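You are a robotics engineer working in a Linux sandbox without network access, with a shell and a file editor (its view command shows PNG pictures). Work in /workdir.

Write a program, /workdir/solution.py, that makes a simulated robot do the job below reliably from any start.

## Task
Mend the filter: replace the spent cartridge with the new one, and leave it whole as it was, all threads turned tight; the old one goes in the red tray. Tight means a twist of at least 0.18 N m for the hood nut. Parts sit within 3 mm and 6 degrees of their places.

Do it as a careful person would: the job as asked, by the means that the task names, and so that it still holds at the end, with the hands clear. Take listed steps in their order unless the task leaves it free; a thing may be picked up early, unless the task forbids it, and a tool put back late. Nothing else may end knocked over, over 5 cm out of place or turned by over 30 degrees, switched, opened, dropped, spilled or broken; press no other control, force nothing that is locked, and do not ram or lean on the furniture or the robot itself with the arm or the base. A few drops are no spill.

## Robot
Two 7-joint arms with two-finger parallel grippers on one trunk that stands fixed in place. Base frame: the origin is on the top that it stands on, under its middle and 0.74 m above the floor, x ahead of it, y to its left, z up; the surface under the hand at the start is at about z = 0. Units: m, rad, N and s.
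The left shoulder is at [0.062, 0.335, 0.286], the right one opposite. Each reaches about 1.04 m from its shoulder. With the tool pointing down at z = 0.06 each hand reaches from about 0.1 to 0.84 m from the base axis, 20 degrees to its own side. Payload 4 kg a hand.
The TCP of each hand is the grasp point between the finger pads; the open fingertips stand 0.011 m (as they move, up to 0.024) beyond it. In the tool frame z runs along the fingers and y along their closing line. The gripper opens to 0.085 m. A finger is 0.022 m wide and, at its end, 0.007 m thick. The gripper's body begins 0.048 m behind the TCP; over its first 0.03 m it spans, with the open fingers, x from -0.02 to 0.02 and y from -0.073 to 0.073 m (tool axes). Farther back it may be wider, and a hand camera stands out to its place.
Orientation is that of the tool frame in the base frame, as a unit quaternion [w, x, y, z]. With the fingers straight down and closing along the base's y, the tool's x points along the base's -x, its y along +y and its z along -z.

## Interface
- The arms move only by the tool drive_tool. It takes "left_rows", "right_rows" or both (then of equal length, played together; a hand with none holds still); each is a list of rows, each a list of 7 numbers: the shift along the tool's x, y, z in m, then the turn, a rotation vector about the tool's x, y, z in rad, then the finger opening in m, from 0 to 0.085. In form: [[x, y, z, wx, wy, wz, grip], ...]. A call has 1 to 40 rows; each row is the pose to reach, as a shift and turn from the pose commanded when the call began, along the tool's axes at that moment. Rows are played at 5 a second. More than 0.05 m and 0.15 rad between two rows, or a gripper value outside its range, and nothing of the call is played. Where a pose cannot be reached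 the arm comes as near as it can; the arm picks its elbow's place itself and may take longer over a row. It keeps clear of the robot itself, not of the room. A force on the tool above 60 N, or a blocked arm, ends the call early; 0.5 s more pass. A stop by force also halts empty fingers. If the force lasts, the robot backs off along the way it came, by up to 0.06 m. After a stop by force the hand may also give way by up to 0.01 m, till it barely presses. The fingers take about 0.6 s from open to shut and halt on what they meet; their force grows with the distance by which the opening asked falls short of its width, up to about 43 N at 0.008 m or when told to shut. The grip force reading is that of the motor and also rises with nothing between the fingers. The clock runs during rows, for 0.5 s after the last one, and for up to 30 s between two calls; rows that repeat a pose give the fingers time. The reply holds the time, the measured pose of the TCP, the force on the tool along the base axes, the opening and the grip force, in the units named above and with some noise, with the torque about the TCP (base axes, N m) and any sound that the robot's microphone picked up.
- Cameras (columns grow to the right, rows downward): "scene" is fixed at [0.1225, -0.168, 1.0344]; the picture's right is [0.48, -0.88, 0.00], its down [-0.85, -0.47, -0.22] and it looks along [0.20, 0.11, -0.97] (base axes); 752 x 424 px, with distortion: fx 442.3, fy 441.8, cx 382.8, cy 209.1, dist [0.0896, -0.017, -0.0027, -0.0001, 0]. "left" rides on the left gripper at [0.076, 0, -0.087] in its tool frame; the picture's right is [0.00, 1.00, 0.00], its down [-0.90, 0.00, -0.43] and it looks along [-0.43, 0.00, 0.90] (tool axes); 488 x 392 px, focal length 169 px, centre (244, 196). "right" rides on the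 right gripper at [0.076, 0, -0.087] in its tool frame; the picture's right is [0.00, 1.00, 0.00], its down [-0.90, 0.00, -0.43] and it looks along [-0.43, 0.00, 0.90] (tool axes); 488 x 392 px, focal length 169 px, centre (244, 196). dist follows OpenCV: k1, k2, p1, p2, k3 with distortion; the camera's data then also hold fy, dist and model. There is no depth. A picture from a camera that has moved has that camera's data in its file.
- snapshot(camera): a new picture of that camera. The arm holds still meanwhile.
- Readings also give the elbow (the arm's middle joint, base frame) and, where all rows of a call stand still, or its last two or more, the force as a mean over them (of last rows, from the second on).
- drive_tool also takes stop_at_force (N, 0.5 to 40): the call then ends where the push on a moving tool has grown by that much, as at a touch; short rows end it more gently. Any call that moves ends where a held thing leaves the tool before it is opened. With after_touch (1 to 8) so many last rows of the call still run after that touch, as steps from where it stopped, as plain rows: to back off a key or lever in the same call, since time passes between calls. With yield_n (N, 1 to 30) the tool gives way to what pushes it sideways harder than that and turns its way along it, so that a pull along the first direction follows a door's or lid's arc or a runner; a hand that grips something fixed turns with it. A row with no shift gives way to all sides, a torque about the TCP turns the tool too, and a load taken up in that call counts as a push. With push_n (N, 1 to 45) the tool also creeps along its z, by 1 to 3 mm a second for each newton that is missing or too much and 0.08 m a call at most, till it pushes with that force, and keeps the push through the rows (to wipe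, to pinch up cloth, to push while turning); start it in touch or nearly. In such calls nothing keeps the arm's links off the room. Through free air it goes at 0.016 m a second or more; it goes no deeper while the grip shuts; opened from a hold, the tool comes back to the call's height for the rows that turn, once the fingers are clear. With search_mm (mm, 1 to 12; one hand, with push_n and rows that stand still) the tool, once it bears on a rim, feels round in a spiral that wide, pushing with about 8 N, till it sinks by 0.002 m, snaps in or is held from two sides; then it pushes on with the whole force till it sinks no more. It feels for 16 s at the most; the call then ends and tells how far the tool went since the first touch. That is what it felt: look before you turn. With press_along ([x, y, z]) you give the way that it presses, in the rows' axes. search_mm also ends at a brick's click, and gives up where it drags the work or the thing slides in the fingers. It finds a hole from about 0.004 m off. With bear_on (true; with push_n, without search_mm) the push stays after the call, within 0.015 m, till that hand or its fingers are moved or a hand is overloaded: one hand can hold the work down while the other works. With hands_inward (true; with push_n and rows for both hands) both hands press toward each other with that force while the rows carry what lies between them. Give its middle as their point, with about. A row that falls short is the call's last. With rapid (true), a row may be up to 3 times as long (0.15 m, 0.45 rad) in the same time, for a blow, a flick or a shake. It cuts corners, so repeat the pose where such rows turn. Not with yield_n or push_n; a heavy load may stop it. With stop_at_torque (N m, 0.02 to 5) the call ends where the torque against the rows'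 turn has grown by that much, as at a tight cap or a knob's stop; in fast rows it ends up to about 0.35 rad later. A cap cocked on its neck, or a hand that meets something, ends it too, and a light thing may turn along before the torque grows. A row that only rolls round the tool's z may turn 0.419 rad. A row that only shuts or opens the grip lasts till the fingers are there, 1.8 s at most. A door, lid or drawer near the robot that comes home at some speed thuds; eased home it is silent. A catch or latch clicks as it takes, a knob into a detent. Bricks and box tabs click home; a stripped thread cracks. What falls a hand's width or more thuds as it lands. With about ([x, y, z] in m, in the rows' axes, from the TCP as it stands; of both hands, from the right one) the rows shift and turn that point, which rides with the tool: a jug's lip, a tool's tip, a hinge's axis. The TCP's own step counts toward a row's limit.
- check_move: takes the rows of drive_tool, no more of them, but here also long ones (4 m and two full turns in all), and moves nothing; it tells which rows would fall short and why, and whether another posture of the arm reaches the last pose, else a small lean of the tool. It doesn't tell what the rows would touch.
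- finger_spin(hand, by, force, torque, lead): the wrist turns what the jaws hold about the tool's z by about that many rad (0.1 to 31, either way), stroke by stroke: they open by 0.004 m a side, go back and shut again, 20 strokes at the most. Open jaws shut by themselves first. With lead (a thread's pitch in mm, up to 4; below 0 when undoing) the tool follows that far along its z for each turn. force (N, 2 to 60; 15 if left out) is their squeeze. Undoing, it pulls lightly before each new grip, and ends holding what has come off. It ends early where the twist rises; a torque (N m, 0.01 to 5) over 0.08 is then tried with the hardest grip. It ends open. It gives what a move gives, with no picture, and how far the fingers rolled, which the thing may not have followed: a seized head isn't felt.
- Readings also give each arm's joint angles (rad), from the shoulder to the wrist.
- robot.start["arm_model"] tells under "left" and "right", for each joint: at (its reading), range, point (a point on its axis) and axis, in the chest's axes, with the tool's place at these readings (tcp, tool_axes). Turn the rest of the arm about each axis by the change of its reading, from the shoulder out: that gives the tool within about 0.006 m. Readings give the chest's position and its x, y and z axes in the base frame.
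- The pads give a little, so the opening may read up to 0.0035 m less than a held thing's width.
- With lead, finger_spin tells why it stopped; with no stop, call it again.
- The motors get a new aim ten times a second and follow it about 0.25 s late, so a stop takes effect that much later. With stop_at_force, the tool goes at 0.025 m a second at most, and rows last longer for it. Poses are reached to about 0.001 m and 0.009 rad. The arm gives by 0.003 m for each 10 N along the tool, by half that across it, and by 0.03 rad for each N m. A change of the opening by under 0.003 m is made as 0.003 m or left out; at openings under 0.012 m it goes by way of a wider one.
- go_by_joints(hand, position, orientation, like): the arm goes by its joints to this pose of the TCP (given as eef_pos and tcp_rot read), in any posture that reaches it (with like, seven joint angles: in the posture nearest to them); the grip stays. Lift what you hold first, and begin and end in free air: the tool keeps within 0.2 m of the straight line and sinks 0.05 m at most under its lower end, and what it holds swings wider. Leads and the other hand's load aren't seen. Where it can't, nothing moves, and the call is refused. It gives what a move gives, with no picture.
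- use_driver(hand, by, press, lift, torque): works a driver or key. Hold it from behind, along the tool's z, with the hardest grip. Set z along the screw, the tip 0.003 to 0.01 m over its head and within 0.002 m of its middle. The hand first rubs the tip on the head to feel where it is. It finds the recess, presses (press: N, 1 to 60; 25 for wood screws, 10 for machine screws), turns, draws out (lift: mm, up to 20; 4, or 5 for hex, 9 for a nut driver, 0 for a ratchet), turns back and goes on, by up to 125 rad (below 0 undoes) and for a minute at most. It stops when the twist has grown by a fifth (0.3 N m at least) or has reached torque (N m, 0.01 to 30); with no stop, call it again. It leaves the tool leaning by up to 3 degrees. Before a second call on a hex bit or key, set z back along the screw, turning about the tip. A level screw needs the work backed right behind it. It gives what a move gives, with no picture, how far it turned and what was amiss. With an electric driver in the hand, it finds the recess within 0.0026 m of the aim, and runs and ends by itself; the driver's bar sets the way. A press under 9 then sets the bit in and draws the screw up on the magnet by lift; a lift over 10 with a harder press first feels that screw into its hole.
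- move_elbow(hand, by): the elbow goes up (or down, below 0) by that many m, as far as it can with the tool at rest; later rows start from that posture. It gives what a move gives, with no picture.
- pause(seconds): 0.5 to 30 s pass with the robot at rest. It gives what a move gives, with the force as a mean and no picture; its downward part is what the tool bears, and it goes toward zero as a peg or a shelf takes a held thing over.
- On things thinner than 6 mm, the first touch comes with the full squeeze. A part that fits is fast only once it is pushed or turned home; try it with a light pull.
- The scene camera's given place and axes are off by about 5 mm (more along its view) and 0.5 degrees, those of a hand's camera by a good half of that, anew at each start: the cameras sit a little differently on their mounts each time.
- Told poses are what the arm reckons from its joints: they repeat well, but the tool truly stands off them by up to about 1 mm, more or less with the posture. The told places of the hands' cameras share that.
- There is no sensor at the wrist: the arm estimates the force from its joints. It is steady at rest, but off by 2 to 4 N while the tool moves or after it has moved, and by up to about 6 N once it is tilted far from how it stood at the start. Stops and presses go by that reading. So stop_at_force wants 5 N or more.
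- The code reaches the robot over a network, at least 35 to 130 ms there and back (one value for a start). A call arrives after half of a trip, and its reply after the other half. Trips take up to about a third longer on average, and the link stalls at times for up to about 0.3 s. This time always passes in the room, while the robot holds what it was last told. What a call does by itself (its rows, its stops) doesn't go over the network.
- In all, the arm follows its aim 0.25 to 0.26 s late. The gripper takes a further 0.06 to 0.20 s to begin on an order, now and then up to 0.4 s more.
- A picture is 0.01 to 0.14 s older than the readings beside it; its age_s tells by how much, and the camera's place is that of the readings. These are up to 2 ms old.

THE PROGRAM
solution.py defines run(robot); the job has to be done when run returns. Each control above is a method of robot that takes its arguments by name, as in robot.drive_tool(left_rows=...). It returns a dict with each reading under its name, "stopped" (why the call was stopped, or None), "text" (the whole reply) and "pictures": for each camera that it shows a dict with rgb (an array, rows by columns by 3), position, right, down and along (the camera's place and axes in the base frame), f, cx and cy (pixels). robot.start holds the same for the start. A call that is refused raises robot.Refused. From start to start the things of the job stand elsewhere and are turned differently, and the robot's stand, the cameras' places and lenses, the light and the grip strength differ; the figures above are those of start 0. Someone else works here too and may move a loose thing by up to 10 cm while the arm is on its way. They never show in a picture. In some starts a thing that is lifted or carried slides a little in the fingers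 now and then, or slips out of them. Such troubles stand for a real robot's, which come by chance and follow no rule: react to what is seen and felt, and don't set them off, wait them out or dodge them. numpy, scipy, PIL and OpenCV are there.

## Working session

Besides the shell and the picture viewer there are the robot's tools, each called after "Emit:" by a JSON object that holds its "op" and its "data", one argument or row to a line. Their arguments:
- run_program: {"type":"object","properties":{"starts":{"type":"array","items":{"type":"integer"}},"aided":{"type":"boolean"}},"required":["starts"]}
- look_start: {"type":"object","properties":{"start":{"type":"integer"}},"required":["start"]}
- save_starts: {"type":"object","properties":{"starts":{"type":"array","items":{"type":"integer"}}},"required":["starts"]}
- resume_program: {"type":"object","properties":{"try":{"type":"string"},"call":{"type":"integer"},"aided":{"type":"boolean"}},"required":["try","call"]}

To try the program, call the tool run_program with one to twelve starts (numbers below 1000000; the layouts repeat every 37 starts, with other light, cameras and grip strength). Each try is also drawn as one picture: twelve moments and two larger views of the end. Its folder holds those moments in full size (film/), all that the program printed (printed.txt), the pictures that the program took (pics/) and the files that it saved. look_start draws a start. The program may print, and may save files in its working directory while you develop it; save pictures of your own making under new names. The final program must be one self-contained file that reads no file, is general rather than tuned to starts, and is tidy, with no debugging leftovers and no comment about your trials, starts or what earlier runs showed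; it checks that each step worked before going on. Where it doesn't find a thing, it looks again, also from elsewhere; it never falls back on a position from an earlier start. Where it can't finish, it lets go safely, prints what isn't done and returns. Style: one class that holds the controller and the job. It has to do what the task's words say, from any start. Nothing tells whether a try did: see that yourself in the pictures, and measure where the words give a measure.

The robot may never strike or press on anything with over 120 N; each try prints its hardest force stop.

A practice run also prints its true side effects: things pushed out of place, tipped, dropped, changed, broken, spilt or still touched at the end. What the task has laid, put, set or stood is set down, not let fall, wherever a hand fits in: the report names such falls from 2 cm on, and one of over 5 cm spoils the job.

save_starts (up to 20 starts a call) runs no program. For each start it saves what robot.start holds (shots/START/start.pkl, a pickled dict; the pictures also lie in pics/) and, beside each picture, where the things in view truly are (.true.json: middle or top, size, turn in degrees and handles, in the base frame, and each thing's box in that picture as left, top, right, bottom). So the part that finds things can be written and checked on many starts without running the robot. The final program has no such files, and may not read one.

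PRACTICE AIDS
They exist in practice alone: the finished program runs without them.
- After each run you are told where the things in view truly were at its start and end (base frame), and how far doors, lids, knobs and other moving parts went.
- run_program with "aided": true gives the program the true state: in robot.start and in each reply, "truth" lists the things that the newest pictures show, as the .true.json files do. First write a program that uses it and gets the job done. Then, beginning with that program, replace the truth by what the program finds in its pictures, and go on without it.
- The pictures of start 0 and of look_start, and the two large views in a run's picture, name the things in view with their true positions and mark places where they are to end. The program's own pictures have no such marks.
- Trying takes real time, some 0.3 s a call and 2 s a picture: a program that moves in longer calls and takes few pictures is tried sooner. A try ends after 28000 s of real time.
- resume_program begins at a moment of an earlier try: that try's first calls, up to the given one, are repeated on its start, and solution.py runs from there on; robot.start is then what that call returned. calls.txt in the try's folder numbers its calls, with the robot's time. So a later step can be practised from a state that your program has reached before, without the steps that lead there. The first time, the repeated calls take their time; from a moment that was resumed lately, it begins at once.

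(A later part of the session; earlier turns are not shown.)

View /workdir/dev/b.png

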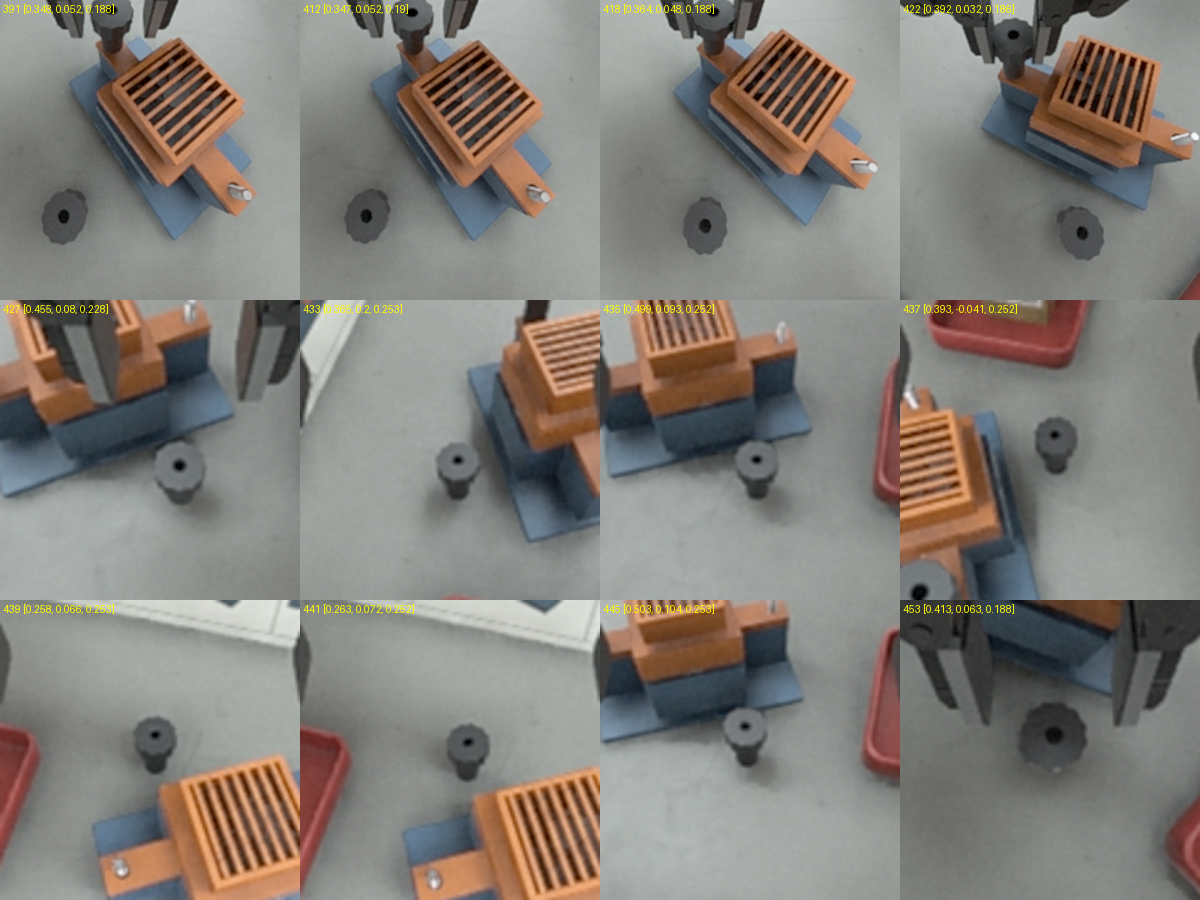

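```bash
cd /workdir; wc -l dev/vis.py dev/job.py solution.py; cmp solution.py dev/solution_043.py && echo same; cat dev/mk.sh; cat dev/vis.py
```

```text
   555 dev/vis.py
   994 dev/job.py
  1549 solution.py
  3098 total
same
#!/bin/bash
# mk.sh [dev [stop-step]]
cd /workdir; cat dev/vis.py dev/job.py > solution.py
if [ "$1" = dev ]; then sed "s/STOP = ''/STOP = '$2'/" dev/devtail.py >> solution.py; fi
python -m py_compile solution.py && wc -l solution.py
"""Replaces the spent cartridge of the fume filter and screws the hood back on."""
from types import SimpleNamespace as Record

import cv2
import numpy as np
from scipy.spatial import KDTree
from scipy.spatial.transform import Rotation

MM = 1e-3
TURN = 2 * np.pi


# ---------------------------------------------------------------- poses (4 x 4 matrices)

def spin(vector):
    return Rotation.from_rotvec(vector).as_matrix()


def frame(position=(0, 0, 0), axes=None):
    pose = np.eye(4)
    pose[:3, 3] = position
    if axes is not None:
        pose[:3, :3] = axes
    return pose


def upright(x=0.0, y=0.0, z=0.0, yaw=0.0):
    return frame((x, y, z), spin((0, 0, yaw)))


def turned(pose, yaw):
    """The pose turned about the vertical through its own origin."""
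    return frame(pose[:3, 3], spin((0, 0, yaw)) @ pose[:3, :3])


def blend(poses, weights=None):
    poses = np.array(poses)
    return frame(np.average(poses[:, :3, 3], 0, weights), Rotation.from_matrix(poses[:, :3, :3]).mean(weights).as_matrix())


def apply(pose, points):
    return np.asarray(points) @ pose[:3, :3].T + pose[:3, 3]


def slant(pose):
    """How far a pose's z axis leans from the vertical, be it up or down."""
    return np.arccos(min(abs(pose[2, 2]), 1))


def heading(pose):
    return np.arctan2(pose[1, 0], pose[0, 0])


def wrap(angle, period=TURN):
    return (angle + period / 2) % period - period / 2


def gap(a, b):
    """The level distance between two poses."""
    return np.linalg.norm(a[:2, 3] - b[:2, 3])


def ramp(x, zero, one):
    return np.clip((x - zero) / (one - zero), 0, 1)


# ---------------------------------------------------------------- shapes of the parts (mm)

TABLE, HAND, VAGUE, BLUE, ORANGE, RED, TAN, GREEN, DARK, GREY, PALE, BLACK, LETTERS, BRIGHT, PANEL, ROUGH = range(16)
# Each colour as log red/green, log blue/green and log brightness, against the table's grey.
TINT = np.array([(0, 0, 0), (0, 0, -1), (0, 0, 0), (-0.22, 0.23, -0.5), (0.57, -0.5, -0.5), (0.87, 0, -0.5),
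                 (0.15, -0.28, -0.2), (-0.18, -0.16, -0.5), (0, 0.04, -0.9), (0, 0.04, -0.9), (0, 0, 0.1),
                 (0, 0.04, -1.7)])
# Hue and its tolerance in degrees, and the least saturation.
HUES = {BLUE: (134, 25, 0.18), ORANGE: (-41, 17, 0.42), RED: (0, 8, 0.45), TAN: (-62, 13, 0.2), GREEN: (-138, 25, 0.15)}


def box(colour, x0, x1, y0, y1, z0, z1):
    (x0, x1), (y0, y1) = sorted((x0, x1)), sorted((y0, y1))
    return colour, np.array([[x0, y0], [x1, y0], [x1, y1], [x0, y1]], float), z0, z1


def drum(colour, radius, z0, z1, x=0.0, sides=20):
    angles = np.arange(sides) * TURN / sides
    return colour, np.c_[x + radius * np.cos(angles), radius * np.sin(angles)], z0, z1


def shape(solids, spacing=2.5):
    """Turns coloured prisms into bounding planes, for casting rays, and into points along their edges."""
    planes, first, corners, points, tangents = [], [], [], [], []
    for _, polygon, z0, z1 in solids:
        first.append(len(planes))
        planes += [(0, 0, 1, z1), (0, 0, -1, -z0)]
        for a, b in zip(polygon, np.roll(polygon, -1, 0)):
            normal = np.array([b[1] - a[1], a[0] - b[0]]) / np.linalg.norm(b - a)
            planes.append((*normal, 0, normal @ a))
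            corners += [(*a, z0), (*a, z1)]
            for p, q in np.array([((*a, z0), (*b, z0)), ((*a, z1), (*b, z1)), ((*a, z0), (*a, z1))]):
                length = np.linalg.norm(q - p)
                count = int(length / spacing + 0.5)
                points += [p + (k + 0.5) / count * (q - p) for k in range(count)]
                tangents += [(q - p) / length] * count
    planes = np.array(planes, float)
    return Record(normals=planes[:, :3], offsets=planes[:, 3] * MM, first=np.array(first),
                  owner=np.searchsorted(first, np.arange(len(planes)), "right") - 1,
                  colours=np.array([solid[0] for solid in solids]), corners=np.array(corners) * MM,
                  points=np.array(points).reshape(-1, 3) * MM, tangents=np.array(tangents).reshape(-1, 3))


def both(solids):
    return solids(1) + solids(-1)


CELLS = [box(DARK, x - 4.65, x + 4.65, y - 4.65, y + 4.65, 56, 56.05)
         for x in np.arange(-1.5, 2) * 11.25 for y in np.arange(-1.5, 2) * 11.25]
KEY = box(VAGUE, -3, 3, 25, 29, 0, 34)
SHAPES = {
    "tub": shape([box(BLUE, -70.4, 70.4, -40.4, 40.8, 0, 8.3), box(BLUE, -31, 31, -30.6, -26, 8.3, 46),
                  box(BLUE, -31, 31, 31, 34.8, 8.3, 46)]
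                 + both(lambda k: [box(BLUE, 26 * k, 31 * k, -26, 31, 8.3, 46), box(BLUE, 5 * k, 26 * k, 26, 31, 8.3, 46),
                                   box(BLUE, 31 * k, 66.6 * k, -8.5, 8.5, 8.3, 46), drum(VAGUE, 3.4, 46, 66, 58 * k, 8)])),
    "hood": shape([box(ORANGE, -30.8, 30.8, -30.8, 30.8, 0, 21.8), box(ORANGE, -23.9, 23.9, -23.8, 23.8, 21.8, 40),
                   box(VAGUE, -21.5, 21.5, -21.5, 21.5, 40, 40.05)]
                  + both(lambda k: [box(ORANGE, 30.8 * k, 66.9 * k, -8.9, 8.9, 0, 6), drum(VAGUE, 4, 6, 6.05, 58 * k, 8)])),
    "nut": shape([drum(GREY, 12.55, 28.9, 41), drum(GREY, 7.75, 0, 28.9), drum(BLACK, 3.4, 41, 41.05, sides=12)]),
    "new cartridge": shape([box(PALE, -25.1, 25.1, -25.1, 25.1, 0, 56), box(GREEN, -21, 21, -25.15, -25.1, 40.2, 53.8),
                            box(DARK, -22, 22, -22, 22, -0.05, 0), KEY] + CELLS),
    "spent cartridge": shape([box(TAN, -25.1, 25.1, -25.1, 25.1, 0, 56), box(VAGUE, -22, 22, -22, 22, -0.05, 0), KEY]),
    "tray": shape([box(RED, -60, 60, -50, 50, 0, 4)]
                  + both(lambda k: [box(RED, 61 * k, 65 * k, -46, 46, 0, 25), box(RED, -56, 56, 51 * k, 55 * k, 0, 25)])),
    "leaflet": shape([box(PALE, -210, 210, 0, 297, -3, 0), box(BLUE, -190, -85, 148, 195, 0, 0.1),
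                      box(BLUE, -52, 52, 25, 62, 0, 0.1), box(ORANGE, -25, 30, 62, 98, 0, 0.1),
                      box(BLUE, 73, 195, 25, 93, 0, 0.1), box(ORANGE, 107, 161, 32, 86, 0, 0.2),
                      box(ORANGE, 115, 160, 185, 212, 0, 0.1)], spacing=12),
}
GRID = shape([box(PALE, -25.1, 25.1, -25.1, 25.1, 55.9, 56)] + CELLS)
LEANING = frame(axes=spin((np.radians(60), 0, 0)))
# How each part is searched for: its telling colours, points of the first of them, the size of that patch and the step,
# the turn that repeats the part, and the least likeness and share of its outline that count as a find.
LOOKS = {
    "tub": Record(colours=(BLUE,), anchors=[(0, 0, 20)], size=50, step=8, period=np.pi, sure=(0.6, 0.35)),
    "hood": Record(colours=(ORANGE,), anchors=[(0, 0, 25)], size=30, step=6, period=np.pi, sure=(0.6, 0.35)),
    "nut": Record(colours=(GREY,), anchors=[(0, 0, 30)], size=12, step=4, period=TURN, sure=(0.45, 0.6)),
    "new cartridge": Record(colours=(DARK,), anchors=[(0, 0, 56)], size=16, step=2, period=np.pi / 2, sure=(0.48, 0.4)),
    "spent cartridge": Record(colours=(TAN,), anchors=[(0, 0, 40)], size=25, step=6, period=np.pi / 2, sure=(0.6, 0.35)),
    "tray": Record(colours=(RED,), anchors=[(0, 0, 12)], size=45, step=8, period=np.pi, sure=(0.8, 0)),
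    "leaflet": Record(colours=(ORANGE, PALE), anchors=[(134, 59, 0), (3, 80, 0)], size=22, step=8, period=TURN, sure=(0.42, 0.3)),
}
# The colour that tells a fallen part, and the size of that patch.
FALLEN = {"hood": (ORANGE, 30), "nut": (GREY, 14), "new cartridge": (BRIGHT, 26), "spent cartridge": (TAN, 26)}
# Marks that tell a part's sides apart: their colour, the way they face, and their spans in x, y and z.
TUB_LABEL = (LETTERS, (0, -1, 0), (-22, 22), (-30.6, -30.6), (24, 41))
ENDS = [(PANEL, (0, 0, -1), (-15, 15), (-15, 15), (0, 0)), (ROUGH, (0, 0, 1), (-15, 15), (-15, 15), (56, 56))]


def part(kind, pose=None, **more):
    return Record(kind=kind, shape=SHAPES[kind], pose=pose, **{"mounted": False, "fallen": False, "oriented": False, **more})


def lowest(thing, pose):
    return apply(pose, thing.shape.corners)[:, 2].min()


def besides(things, group):
    return [thing for thing in things if all(thing is not member for member in group)]


def place(group, pose):
    """Moves a group of parts as one, so that the first of them is at a pose."""
    motion = pose @ np.linalg.inv(group[0].pose)
    for thing in group:
        thing.pose = motion @ thing.pose


def fingertip(width):
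    """How far the fingertips stand beyond the TCP at an opening."""
    return 0.0243 - 0.0572 * (0.996 - np.sqrt(1 - (width / 0.1143 - 0.087) ** 2))


def gripper(tool, width):
    """The gripper and its camera, a little oversize."""
    w, tip = width / 2 / MM, fingertip(width) / MM
    body = [box(HAND, -21, 21, -60, 60, -80, -54), drum(HAND, 44, -250, -72, sides=8), box(HAND, 45, 100, -25, 25, -130, -66)]
    solids = body + both(lambda k: [
        box(HAND, -12, 12, k * w, k * (w + 14), tip - 40, tip + 1),
        box(HAND, -15, 15, k * (w + 3), k * (w + 33), -60, tip - 38),
        box(HAND, -20, 20, k * max(w - 3, 4), k * (w + 17), -60, tip - 42),
        box(HAND, -20, 20, k * w * 0.75, k * (w + 38), -70, tip - 56)])
    return Record(shape=shape(solids, spacing=1e3), pose=tool)


def clearance(thing, points):
    """About how far the nearest of some points is from a thing; below 0 where one is inside."""
    body = thing.shape
    beyond = apply(np.linalg.inv(thing.pose), points) @ body.normals.T - body.offsets
    return np.maximum.reduceat(beyond, body.first, 1).min()


# ---------------------------------------------------------------- pictures

def make_view(picture, mount=np.eye(4), screens=()):
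    """A picture without distortion, with its colours measured against the table; screens are what rides on the hand."""
    rgb = picture["rgb"]
    focal = np.array([picture["f"], picture.get("fy") or picture["f"]], float)
    centre = np.array([picture["cx"], picture["cy"]]) - 0.5
    if picture.get("dist") is not None:
        matrix = np.array([[focal[0], 0, centre[0]], [0, focal[1], centre[1]], [0, 0, 1]])
        rgb = cv2.undistort(rgb, matrix, np.array(picture["dist"], float))
    rgb = rgb.astype(np.float32)
    axes = Rotation.from_matrix(np.array([picture["right"], picture["down"], picture["along"]]).T).as_matrix()
    told = frame(picture["position"], axes)
    log = np.log(cv2.GaussianBlur(rgb, (0, 0), 0.6) + 8)
    tint = np.dstack([log[..., 0] - log[..., 1], log[..., 2] - log[..., 1], log.mean(2)])
    grey = (np.abs(tint[..., :2]) < 0.3).all(2) & (tint[..., 2] > 4.3) & (tint[..., 2] < 5.25)
    tint -= np.median(tint[grey] if grey.any() else tint.reshape(-1, 3), 0)
    return Record(rgb=rgb, tint=tint, focal=focal, centre=centre, told=told, pose=told @ mount, screens=list(screens))


def project(view, points):
    seen = (points - view.pose[:3, 3]) @ view.pose[:3, :3]
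    return seen[..., :2] / np.maximum(seen[..., 2:], 1e-3) * view.focal + view.centre


def rays(view, pixels):
    return np.c_[(pixels - view.centre) / view.focal, np.ones(len(pixels))] @ view.pose[:3, :3].T


def sample(image, pixels):
    pixels = np.ascontiguousarray(pixels, np.float32)
    if pixels.ndim == 2:
        return cv2.remap(image, pixels[None], None, cv2.INTER_LINEAR)[0]
    return cv2.remap(image, pixels, None, cv2.INTER_LINEAR)


def lattice(*spans):
    return np.stack(np.meshgrid(*spans), -1)


def cast(view, things, pixels):
    """Depth, colour and normal of the first surface behind each pixel, be it a thing's or the table's."""
    eye, ways = view.pose[:3, 3], rays(view, pixels)
    depth = np.minimum(eye[2] / np.maximum(-ways[:, 2], 1e-6), 10.0)
    colour, normal = np.full(len(ways), TABLE), np.tile([0.0, 0, 1], (len(ways), 1))
    for thing in things:
        body = thing.shape
        normals = body.normals @ thing.pose[:3, :3].T
        slope = ways @ normals.T
        slope[np.abs(slope) < 1e-9] = 1e-9
        reach = (body.offsets - normals @ (eye - thing.pose[:3, 3])) / slope
        entry = np.where(slope < 0, reach, -1.0)
        near = np.maximum.reduceat(entry, body.first, 1)
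        far = np.minimum.reduceat(np.where(slope > 0, reach, 1e9), body.first, 1)
        near[(near >= far) | (near < 0)] = 1e9
        hit = np.flatnonzero(near.min(1) < depth)
        solid = near[hit].argmin(1)
        face = np.where(body.owner == solid[:, None], entry[hit], -2).argmax(1)
        depth[hit], colour[hit], normal[hit] = near[hit, solid], body.colours[solid], normals[face]
    return Record(depth=depth, colour=colour, normal=normal, point=eye + ways * depth[:, None])


def likeness(view, colour):
    """How much each pixel looks like a colour, from 0 to 1."""
    red, blue, light = np.moveaxis(view.tint, 2, 0)
    saturation = np.hypot(red, blue)
    if colour == DARK:
        return ramp(saturation, 0.35, 0.2) * ramp(light, 0.5, -1.3)
    if colour == GREY:
        return ramp(saturation, 0.35, 0.2) * ramp(cv2.morphologyEx(light, cv2.MORPH_BLACKHAT, np.ones((45, 45))), 0.1, 0.45)
    if colour == BRIGHT:
        plain = ((saturation < 0.14) & (light > -0.6) & (light < 0.3)).astype(np.float32)
        light = light - cv2.blur(light * plain, (91, 91)) / (cv2.blur(plain, (91, 91)) + 1e-3)
        stark = np.maximum(ramp(light, 0.15, 0.35), ramp(light, -0.5, -0.8)) * ramp(saturation, 0.25, 0.15)
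        return cv2.morphologyEx(np.maximum(stark, likeness(view, GREEN)), cv2.MORPH_CLOSE, np.ones((3, 3)))
    if colour in (PANEL, ROUGH):
        rough = ramp(cv2.morphologyEx(light, cv2.MORPH_GRADIENT, np.ones((3, 3))), 0.12, 0.3)
        return ramp(saturation, 0.3, 0.2) * (rough / 2 if colour == ROUGH else (1 - rough) * ramp(light, -0.35, -0.7))
    if colour == LETTERS:
        return ramp(cv2.morphologyEx(light + (2 * blue - red) / 3, cv2.MORPH_TOPHAT, np.ones((5, 5))), 0.1, 0.3)
    if colour == PALE:
        return ramp(saturation, 0.2, 0.1) * ramp(light, -0.6, 0.4)
    hue, tolerance, least = HUES[colour]
    off = np.abs(wrap(np.degrees(np.arctan2(blue, red)) - hue, 360))
    return ramp(off, 1.6 * tolerance, tolerance) * ramp(saturation, 0.55 * least, least)


def open_pixels(view, screens):
    """1 where none of the screens is in the picture, else 0."""
    height, width = view.rgb.shape[:2]
    pixels = lattice(np.arange(1.5, width, 4), np.arange(1.5, height, 4))
    free = cast(view, screens, pixels.reshape(-1, 2)).colour.reshape(pixels.shape[:2]) == TABLE
    free = cv2.resize(free.astype(np.float32), (width, height), interpolation=cv2.INTER_NEAREST)
    return free * (view.rgb.max(2) > 0)


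# ---------------------------------------------------------------- finding a part by its colours

def colour_maps(view, colours, screens):
    layers = [open_pixels(view, screens)] + [cv2.GaussianBlur(likeness(view, c), (0, 0), 0.7) for c in colours]
    return Record(view=view, colours=colours, image=np.dstack(layers).astype(np.float32))
< truncated lines 311-321 >
...mal[:, 2] > 0.6, BRIGHT, VAGUE))
    used = (hit.colour != VAGUE) & ~(bare & (hit.colour == TABLE))
    if used.sum() < 20:
        return np.zeros(len(shifts))
    seen = sample(maps.image, project(maps.view, hit.point[used] + shifts[:, None]))
    weight = seen[..., 0]
    total = weight.sum(1, keepdims=True) + 1e-6
    scores = 0
    for k, colour in enumerate(maps.colours):
        wanted = (hit.colour[used] == colour) | ((colour == GREY) & (hit.colour[used] == BLACK))
        a, b = (x - (weight * x).sum(1, keepdims=True) / total for x in (wanted[None], seen[..., k + 1]))
        spread = ((weight * a * a).sum(1) + 1e-6) * ((weight * b * b).sum(1) + 0.004 * total[:, 0])
        scores = scores + (weight * a * b).sum(1) / np.sqrt(spread) * ramp(weight @ wanted / max(wanted.sum(), 1), 0.1, 0.6)
    return scores / len(maps.colours)


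def blobs(all_maps, looks, height, centre, radius, count):
    """The places at a height and near a centre where a patch of the first colour stands out."""
    cell = max(0.0015, 0.5 * looks.step * MM)
    span = np.arange(-radius, radius, cell)
    places = np.dstack([lattice(centre[0] + span, centre[1] + span), np.full((len(span),) * 2, height)])
    seen = np.array([sample(maps.image, project(maps.view, places)) for maps in all_maps])
    plan = seen[..., 1]
    if all_maps[0].colours[0] == DARK:
        plan = np.array([cv2.morphologyEx(-layer, cv2.MORPH_TOPHAT, np.ones((5, 5))) for layer in plan])
    plan = (plan * seen[..., 0]).sum(0) / np.maximum(seen[..., 0].sum(0), (len(all_maps) + 1) / 2)
    sigma = 0.7 * looks.size * MM / cell
    peak = cv2.GaussianBlur(plan, (0, 0), sigma) - cv2.GaussianBlur(plan, (0, 0), 2 * sigma)
    tops = np.argwhere((peak == cv2.dilate(peak, np.ones((int(2 * sigma) | 1,) * 2))) & (peak > 0.008))
    return [places[i, j] for i, j in sorted(tops, key=lambda ij: -peak[tuple(ij)])[:count]]


def search(view, group, screens, centre=None, radius=0.0):
    """The likeliest poses on the table for the first of a group of parts, each with its likeness.

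    It is sought within the radius of the centre, or else right around where it is thought to be."""
    lead = group[0]
    looks = LOOKS[lead.kind]
    colours = list(dict.fromkeys(c for t in group if t is lead or t.kind == "tub" for c in LOOKS[t.kind].colours))
    maps = colour_maps(view, colours, screens)
    rides = [(GRID if t.kind == "new cartridge" and t is lead else t.shape, np.linalg.inv(lead.pose) @ t.pose) for t in group]
    span = np.arange(-4, 5) if looks.step > 3 else np.arange(-8, 9)
    steps = lattice(span, span, [0]).reshape(-1, 3) * looks.step * MM

    def best(poses, shifts):
        groups = [[Record(shape=body, pose=pose @ ride) for body, ride in rides] for pose in poses]
        scores = np.array([agreement(maps, things, shifts) for things in groups])
        i, j = np.unravel_index(scores.argmax(), scores.shape)
        return scores[i, j], frame(shifts[j]) @ poses[i]

    def polish(pose, scale):
        return best([turned(pose, yaw * scale) for yaw in yaws(0.25, 0.12)], steps * scale)

    def yaws(most, step):
        return [0] if lead.kind == "nut" else np.arange(-int(most / step), int(most / step) + 1) * step

    starts = [polish(lead.pose, 1.0)[1]] if centre is None else []
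    for anchor in np.array(looks.anchors) * MM if centre is not None else ():
        poses = [turned(lead.pose, yaw) for yaw in yaws(looks.period / 2 + 0.08, 0.16)]
        for blob in blobs([maps], looks, apply(lead.pose, anchor)[2], centre, radius, 6):
            starts.append(best([frame(blob - apply(pose, anchor)) @ pose for pose in poses], steps)[1])
    found = sorted((polish(polish(pose, 0.5)[1], 0.2) for pose in starts), key=lambda r: -r[0])[:3]
    return found + ([best([lead.pose], np.zeros((1, 3)))] if centre is None else [])


def search_fallen(views, thing, screens, centre, radius):
    """The likeliest poses, in any attitude and at any height, for a part that has fallen near a centre."""
    colour, size = FALLEN[thing.kind]
    all_maps = [colour_maps(view, [colour], view.screens + screens) for view in views]
    middle = frame((0, 0, thing.shape.corners[:, 2].max() / 2))
    steps = lattice(*[np.arange(-2, 3)] * 3).reshape(-1, 3) * size * MM / 4
    chance = np.random.default_rng(0)

    def best(pose, scale):
        """Shifts a pose of the part's middle to where it agrees best."""
        foot = pose @ np.linalg.inv(middle)
        shifts = steps * scale + (0, 0, max(-lowest(thing, foot), 0))
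        shifts = shifts[shifts[:, 2] >= -lowest(thing, foot) - MM]
        scores = np.mean([agreement(maps, [Record(shape=thing.shape, pose=frame(shifts[0]) @ foot)], shifts - shifts[0])
                          for maps in all_maps], 0)
        return scores.max(), frame(shifts[scores.argmax()]) @ pose

    def climb(found, count, scale):
        for _ in range(count):
            found = max(found, best(found[1] @ frame(axes=spin(chance.normal(0, 0.3 * scale, 3))), scale), key=lambda r: r[0])
        return found

    attitudes = [spin((0, 0, yaw)) @ spin((tip, 0, 0)) for tip in (0, np.pi / 2, np.pi) for yaw in np.arange(0, TURN, 0.4)]
    attitudes += list(Rotation.random(40, random_state=0).as_matrix())
    places = [blob for height in (0.02, 0.06) for blob in blobs(all_maps, Record(size=size, step=4), height, centre, radius, 2)]
    found = [best(frame(blob, axes), 1.0) for blob in places for axes in attitudes]
    for keep, count, scale in ((6, 8, 0.6), (3, 12, 0.3), (2, 15, 0.12)):
        # Upright, lying and upturned poses may look much alike, so the best of each kind stay in the running.
        ranks = [sorted((r for r in found if round(r[1][2, 2]) == up), key=lambda r: -r[0]) for up in (1, 0, -1)]
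        found = [climb(one, count, scale) for rank in ranks for one in rank[:keep]]
    return [(score, pose @ np.linalg.inv(middle)) for score, pose in found]


def patch(view, scene, pose, facing, *spans):
    """The pixels of a grid on a part's face, and whether each of them shows."""
    points = apply(pose, lattice(*[np.arange(low, high + 1, 2.5) for low, high in spans]).reshape(-1, 3) * MM)
    pixels, way = project(view, points), view.pose[:3, 3] - points.mean(0)
    if way @ pose[:3, :3] @ facing < 0.15 * np.linalg.norm(way):
        return pixels, np.zeros(len(pixels), bool)
    return pixels, cast(view, scene + view.screens, pixels).depth > (points - view.pose[:3, 3]) @ view.pose[:3, 2] - 0.02


def mark_shares(view, scene, mark, poses):
    """How much of a mark on a part shows where it would be, for each of some poses of the part."""
    image, patches = likeness(view, mark[0]).astype(np.float32), [patch(view, scene, pose, *mark[1:]) for pose in poses]
    return np.array([(sample(image, pixels).ravel() * shows).mean() for pixels, shows in patches])


def label_sign(view, scene, pose):
    """How clearly the tub shows its lettering where a pose has it."""
    return mark_shares(view, scene, TUB_LABEL, [pose])[0]


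def slot_sign(view, scene, pose):
    """How clearly the empty tub shows the slot for the key, dark in its rim, where a pose has it."""
    pixels, shows = patch(view, scene, pose, (0, 0, 1), (-15, 15), (28.5, 28.5), (46, 46))
    light = sample(view.tint, pixels)[:, 2]
    return shows.all() * ramp(np.median(light) - light[5:8].mean(), 0.1, 0.8)


def front_signs(view, scene, pose):
    """How clearly the new cartridge shows its green label and, opposite it, its key where a pose has them."""
    signs = 0.0
    for side in (0, 1):
        pixels, shows = patch(view, scene, pose @ upright(yaw=side * np.pi), (0, -1, 0), (-20, 20), (-25.1, -25.1), (5, 50))
        if shows.mean() > 0.97:
            red, blue, light = sample(view.tint, pixels).reshape(17, -1, 3).T
            band = (red + blue)[:8].mean() - (red + blue)[-4:].mean()
            relief = light[:13] - np.median(light[:13], 1)[:, None]
            relief -= np.linspace(-1, 1, 17) * (relief[:, -3:].mean() - relief[:, :3].mean()) / 1.75
            rib, flanks = (np.sqrt((relief[:, columns] ** 2).mean()) for columns in (range(5, 12), range(-3, 3)))
            signs += 0.25 * ramp(rib - flanks, 0.015, 0.05) * (flanks < 0.1) if side else 0.5 * ramp(band, 0.04, 0.16)
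    return signs


def face_up(views, others, thing, pose):
    """The ways of turning a cartridge within its outline that are worth trying."""
    middle = frame((0, 0, 0.028))
    poses = [pose @ middle @ frame(axes=axes) @ np.linalg.inv(middle) for axes in Rotation.create_group("O").as_matrix()]
    if thing.kind == "spent cartridge":
        return sorted(poses, key=lambda pose: -round(pose[2, 2], 6))[:12:4]
    ends = sum(mark_shares(view, others, mark, poses) for view in views for mark in ENDS)
    return [poses[np.argmax(ends + [sum(front_signs(view, others, pose) for view in views) for pose in poses])]]


def bare_table(view, places):
    """Which of these level places show as plain table."""
    light = cv2.GaussianBlur(view.tint[..., 2], (0, 0), 0.8)
    rough = cv2.morphologyEx(light, cv2.MORPH_GRADIENT, np.ones((3, 3)))
    plain = (np.hypot(view.tint[..., 0], view.tint[..., 1]) < 0.14) & (light > -0.6) & (light < 0.3) & (rough < 0.12)
    points = np.dstack([places, np.zeros(places.shape[:2])])
    near = np.linalg.norm(points - view.pose[:3, 3], axis=2) < 0.003 * view.focal[0]
    return near & (sample(plain * open_pixels(view, view.screens), project(view, points)) > 0.9)


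# ---------------------------------------------------------------- measuring a part by its edges

def outline(view, scene, thing):
    """The points on a part's edges that show in the picture, with their normals and the colours on both sides."""
    points = apply(thing.pose, thing.shape.points)
    pixels = project(view, points)
    along = project(view, points + thing.shape.tangents @ thing.pose[:3, :3].T * MM) - pixels
    length = np.linalg.norm(along, axis=1)
    depth = (points - view.pose[:3, 3]) @ view.pose[:3, 2]
    facing = length * depth / view.focal[0] / MM
    inside = (pixels > 4).all(1) & (pixels < np.array(view.rgb.shape[1::-1]) - 5).all(1)
    k = np.flatnonzero(inside & (depth > 0.02) & (facing > 0.3))
    across = along[k][:, ::-1] * (1, -1) / length[k, None]
    a, b = (cast(view, scene + view.screens, pixels[k] + side * across) for side in (-0.05, 0.05))
    ridge = ((a.normal * b.normal).sum(1) < 0.8) & (((b.normal - a.normal) * (b.point - a.point)).sum(1) > 0)
    shows = (np.abs(np.minimum(a.depth, b.depth) - depth[k]) < 0.0006) \
        & ((a.colour != b.colour) | (np.abs(a.depth - b.depth) > 0.002) | ridge) \
        & ~np.isin(a.colour, (HAND, VAGUE)) & ~np.isin(b.colour, (HAND, VAGUE))
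    k = k[shows]
    return Record(points=points[k], pixels=pixels[k], across=across[shows], change=TINT[b.colour[shows]] - TINT[a.colour[shows]],
                  weight=np.minimum(facing[k], 1))


def match(view, edge, reach):
    """How many pixels across from each outline point a fitting edge lies in the picture, and how clear it is."""
    offsets = np.arange(-reach - 2, reach + 2.01, 0.5)
    line = edge.pixels[:, None] + offsets[:, None] * edge.across[:, None]
    rgb = sum(sample(view.rgb, line + k * edge.across[:, None, ::-1] * (1, -1)) for k in (-1, 0, 1)) / 3
    slope = np.sqrt(((rgb[:, 2:] - rgb[:, :-2]) ** 2).mean(2))
    tint = sample(view.tint, line)
    change, wanted = tint[:, 8:] - tint[:, :-8], edge.change.copy()
    wanted[np.hypot(wanted[:, 0], wanted[:, 1]) > 0.1, 2] = 0
    fitting = ramp((change * wanted[:, None]).sum(2) / ((wanted ** 2).sum(1)[:, None] + 1e-6), 0.1, 0.35)
    crease = np.linalg.norm(wanted, axis=1) < 0.15
    fitting[crease] = 0.6 * ramp(np.hypot(change[crease, :, 0], change[crease, :, 1]), 0.35, 0.15)
    here, before, after, offsets = slope[:, 3:-3], slope[:, 2:-4], slope[:, 4:-2], offsets[4:-4]
    clear = fitting * here ** 2 / (here ** 2 + 36) * ((here >= before) & (here > after))
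    pick = np.arange(len(clear)), (clear * np.sqrt(here) * np.exp(-(offsets / reach) ** 2)).argmax(1)
    here, before, after = here[pick], before[pick], after[pick]
    return offsets[pick[1]] + 0.25 * np.clip((after - before) / np.maximum(2 * here - before - after, 1e-3), -1, 1), clear[pick]


def fit(views, scene, movers, reaches=(4, 3, 2, 2, 1.5)):
    """Moves groups of parts or cameras till the parts' outlines lie on the edges in the pictures.

    Each mover is a group and how far it is likely to be off, along and about its axes. Each moved part is left with
    `fitted`, the share of its outline that was found."""
    spread = np.concatenate([np.array(s, float) for _, s in movers]) + 1e-7
    total = np.zeros(len(spread))
    things = [t for t in scene if any(t is member for group, _ in movers for member in group)]
    for reach in reaches:
        slopes, offsets, weights = [np.zeros((0, len(spread)))], [np.zeros(0)], [np.zeros(0)]
        for thing in things:
            found = shown = 0.0
            for view in views:
                edge = outline(view, scene, thing)
                if not len(edge.points):
                    continue
                offset, clear = match(view, edge, reach)
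                seen = (edge.points - view.pose[:3, 3]) @ view.pose[:3, :3]
                across = edge.across * view.focal
                pull = np.c_[across, -(across * seen[:, :2]).sum(1) / seen[:, 2]] / seen[:, 2:] @ view.pose[:3, :3].T
                slope = np.zeros((len(pull), len(spread)))
                for i, (group, _) in enumerate(movers):
                    for member, anchor, sign in ((thing, group[0].pose, 1), (view, view.pose, -1)):
                        if any(member is other for other in group):
                            lever = np.cross(edge.points - anchor[:3, 3], pull)
                            slope[:, 6 * i:6 * i + 6] = sign * np.c_[pull @ anchor[:3, :3], lever @ anchor[:3, :3]]
                slopes.append(slope)
                offsets.append(offset)
                weights.append(clear * edge.weight)
                found += edge.weight @ ((clear > 0.2) & (np.abs(offset) < 1))
                shown += edge.weight.sum()
            thing.fitted = found / max(shown, 20)
        slope, offset, weight = np.vstack(slopes), np.concatenate(offsets), np.concatenate(weights)
        step = np.zeros(len(spread))
        for soft in np.geomspace(reach, 0.3 * reach, 6):
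            w = weight / (1 + ((offset - slope @ step) / soft) ** 2) ** 2
            step = np.linalg.solve(slope.T @ (slope * w[:, None]) + np.diag(spread ** -2.0),
                                   slope.T @ (w * offset) - total / spread ** 2)
        total += step
        for (group, _), change in zip(movers, step.reshape(-1, 6)):
            motion = frame(change[:3], spin(change[3:]))
            shared = group[0].pose @ motion @ np.linalg.inv(group[0].pose)
            for member in group:
                member.pose = shared @ member.pose if hasattr(member, "shape") else member.pose @ motion
```

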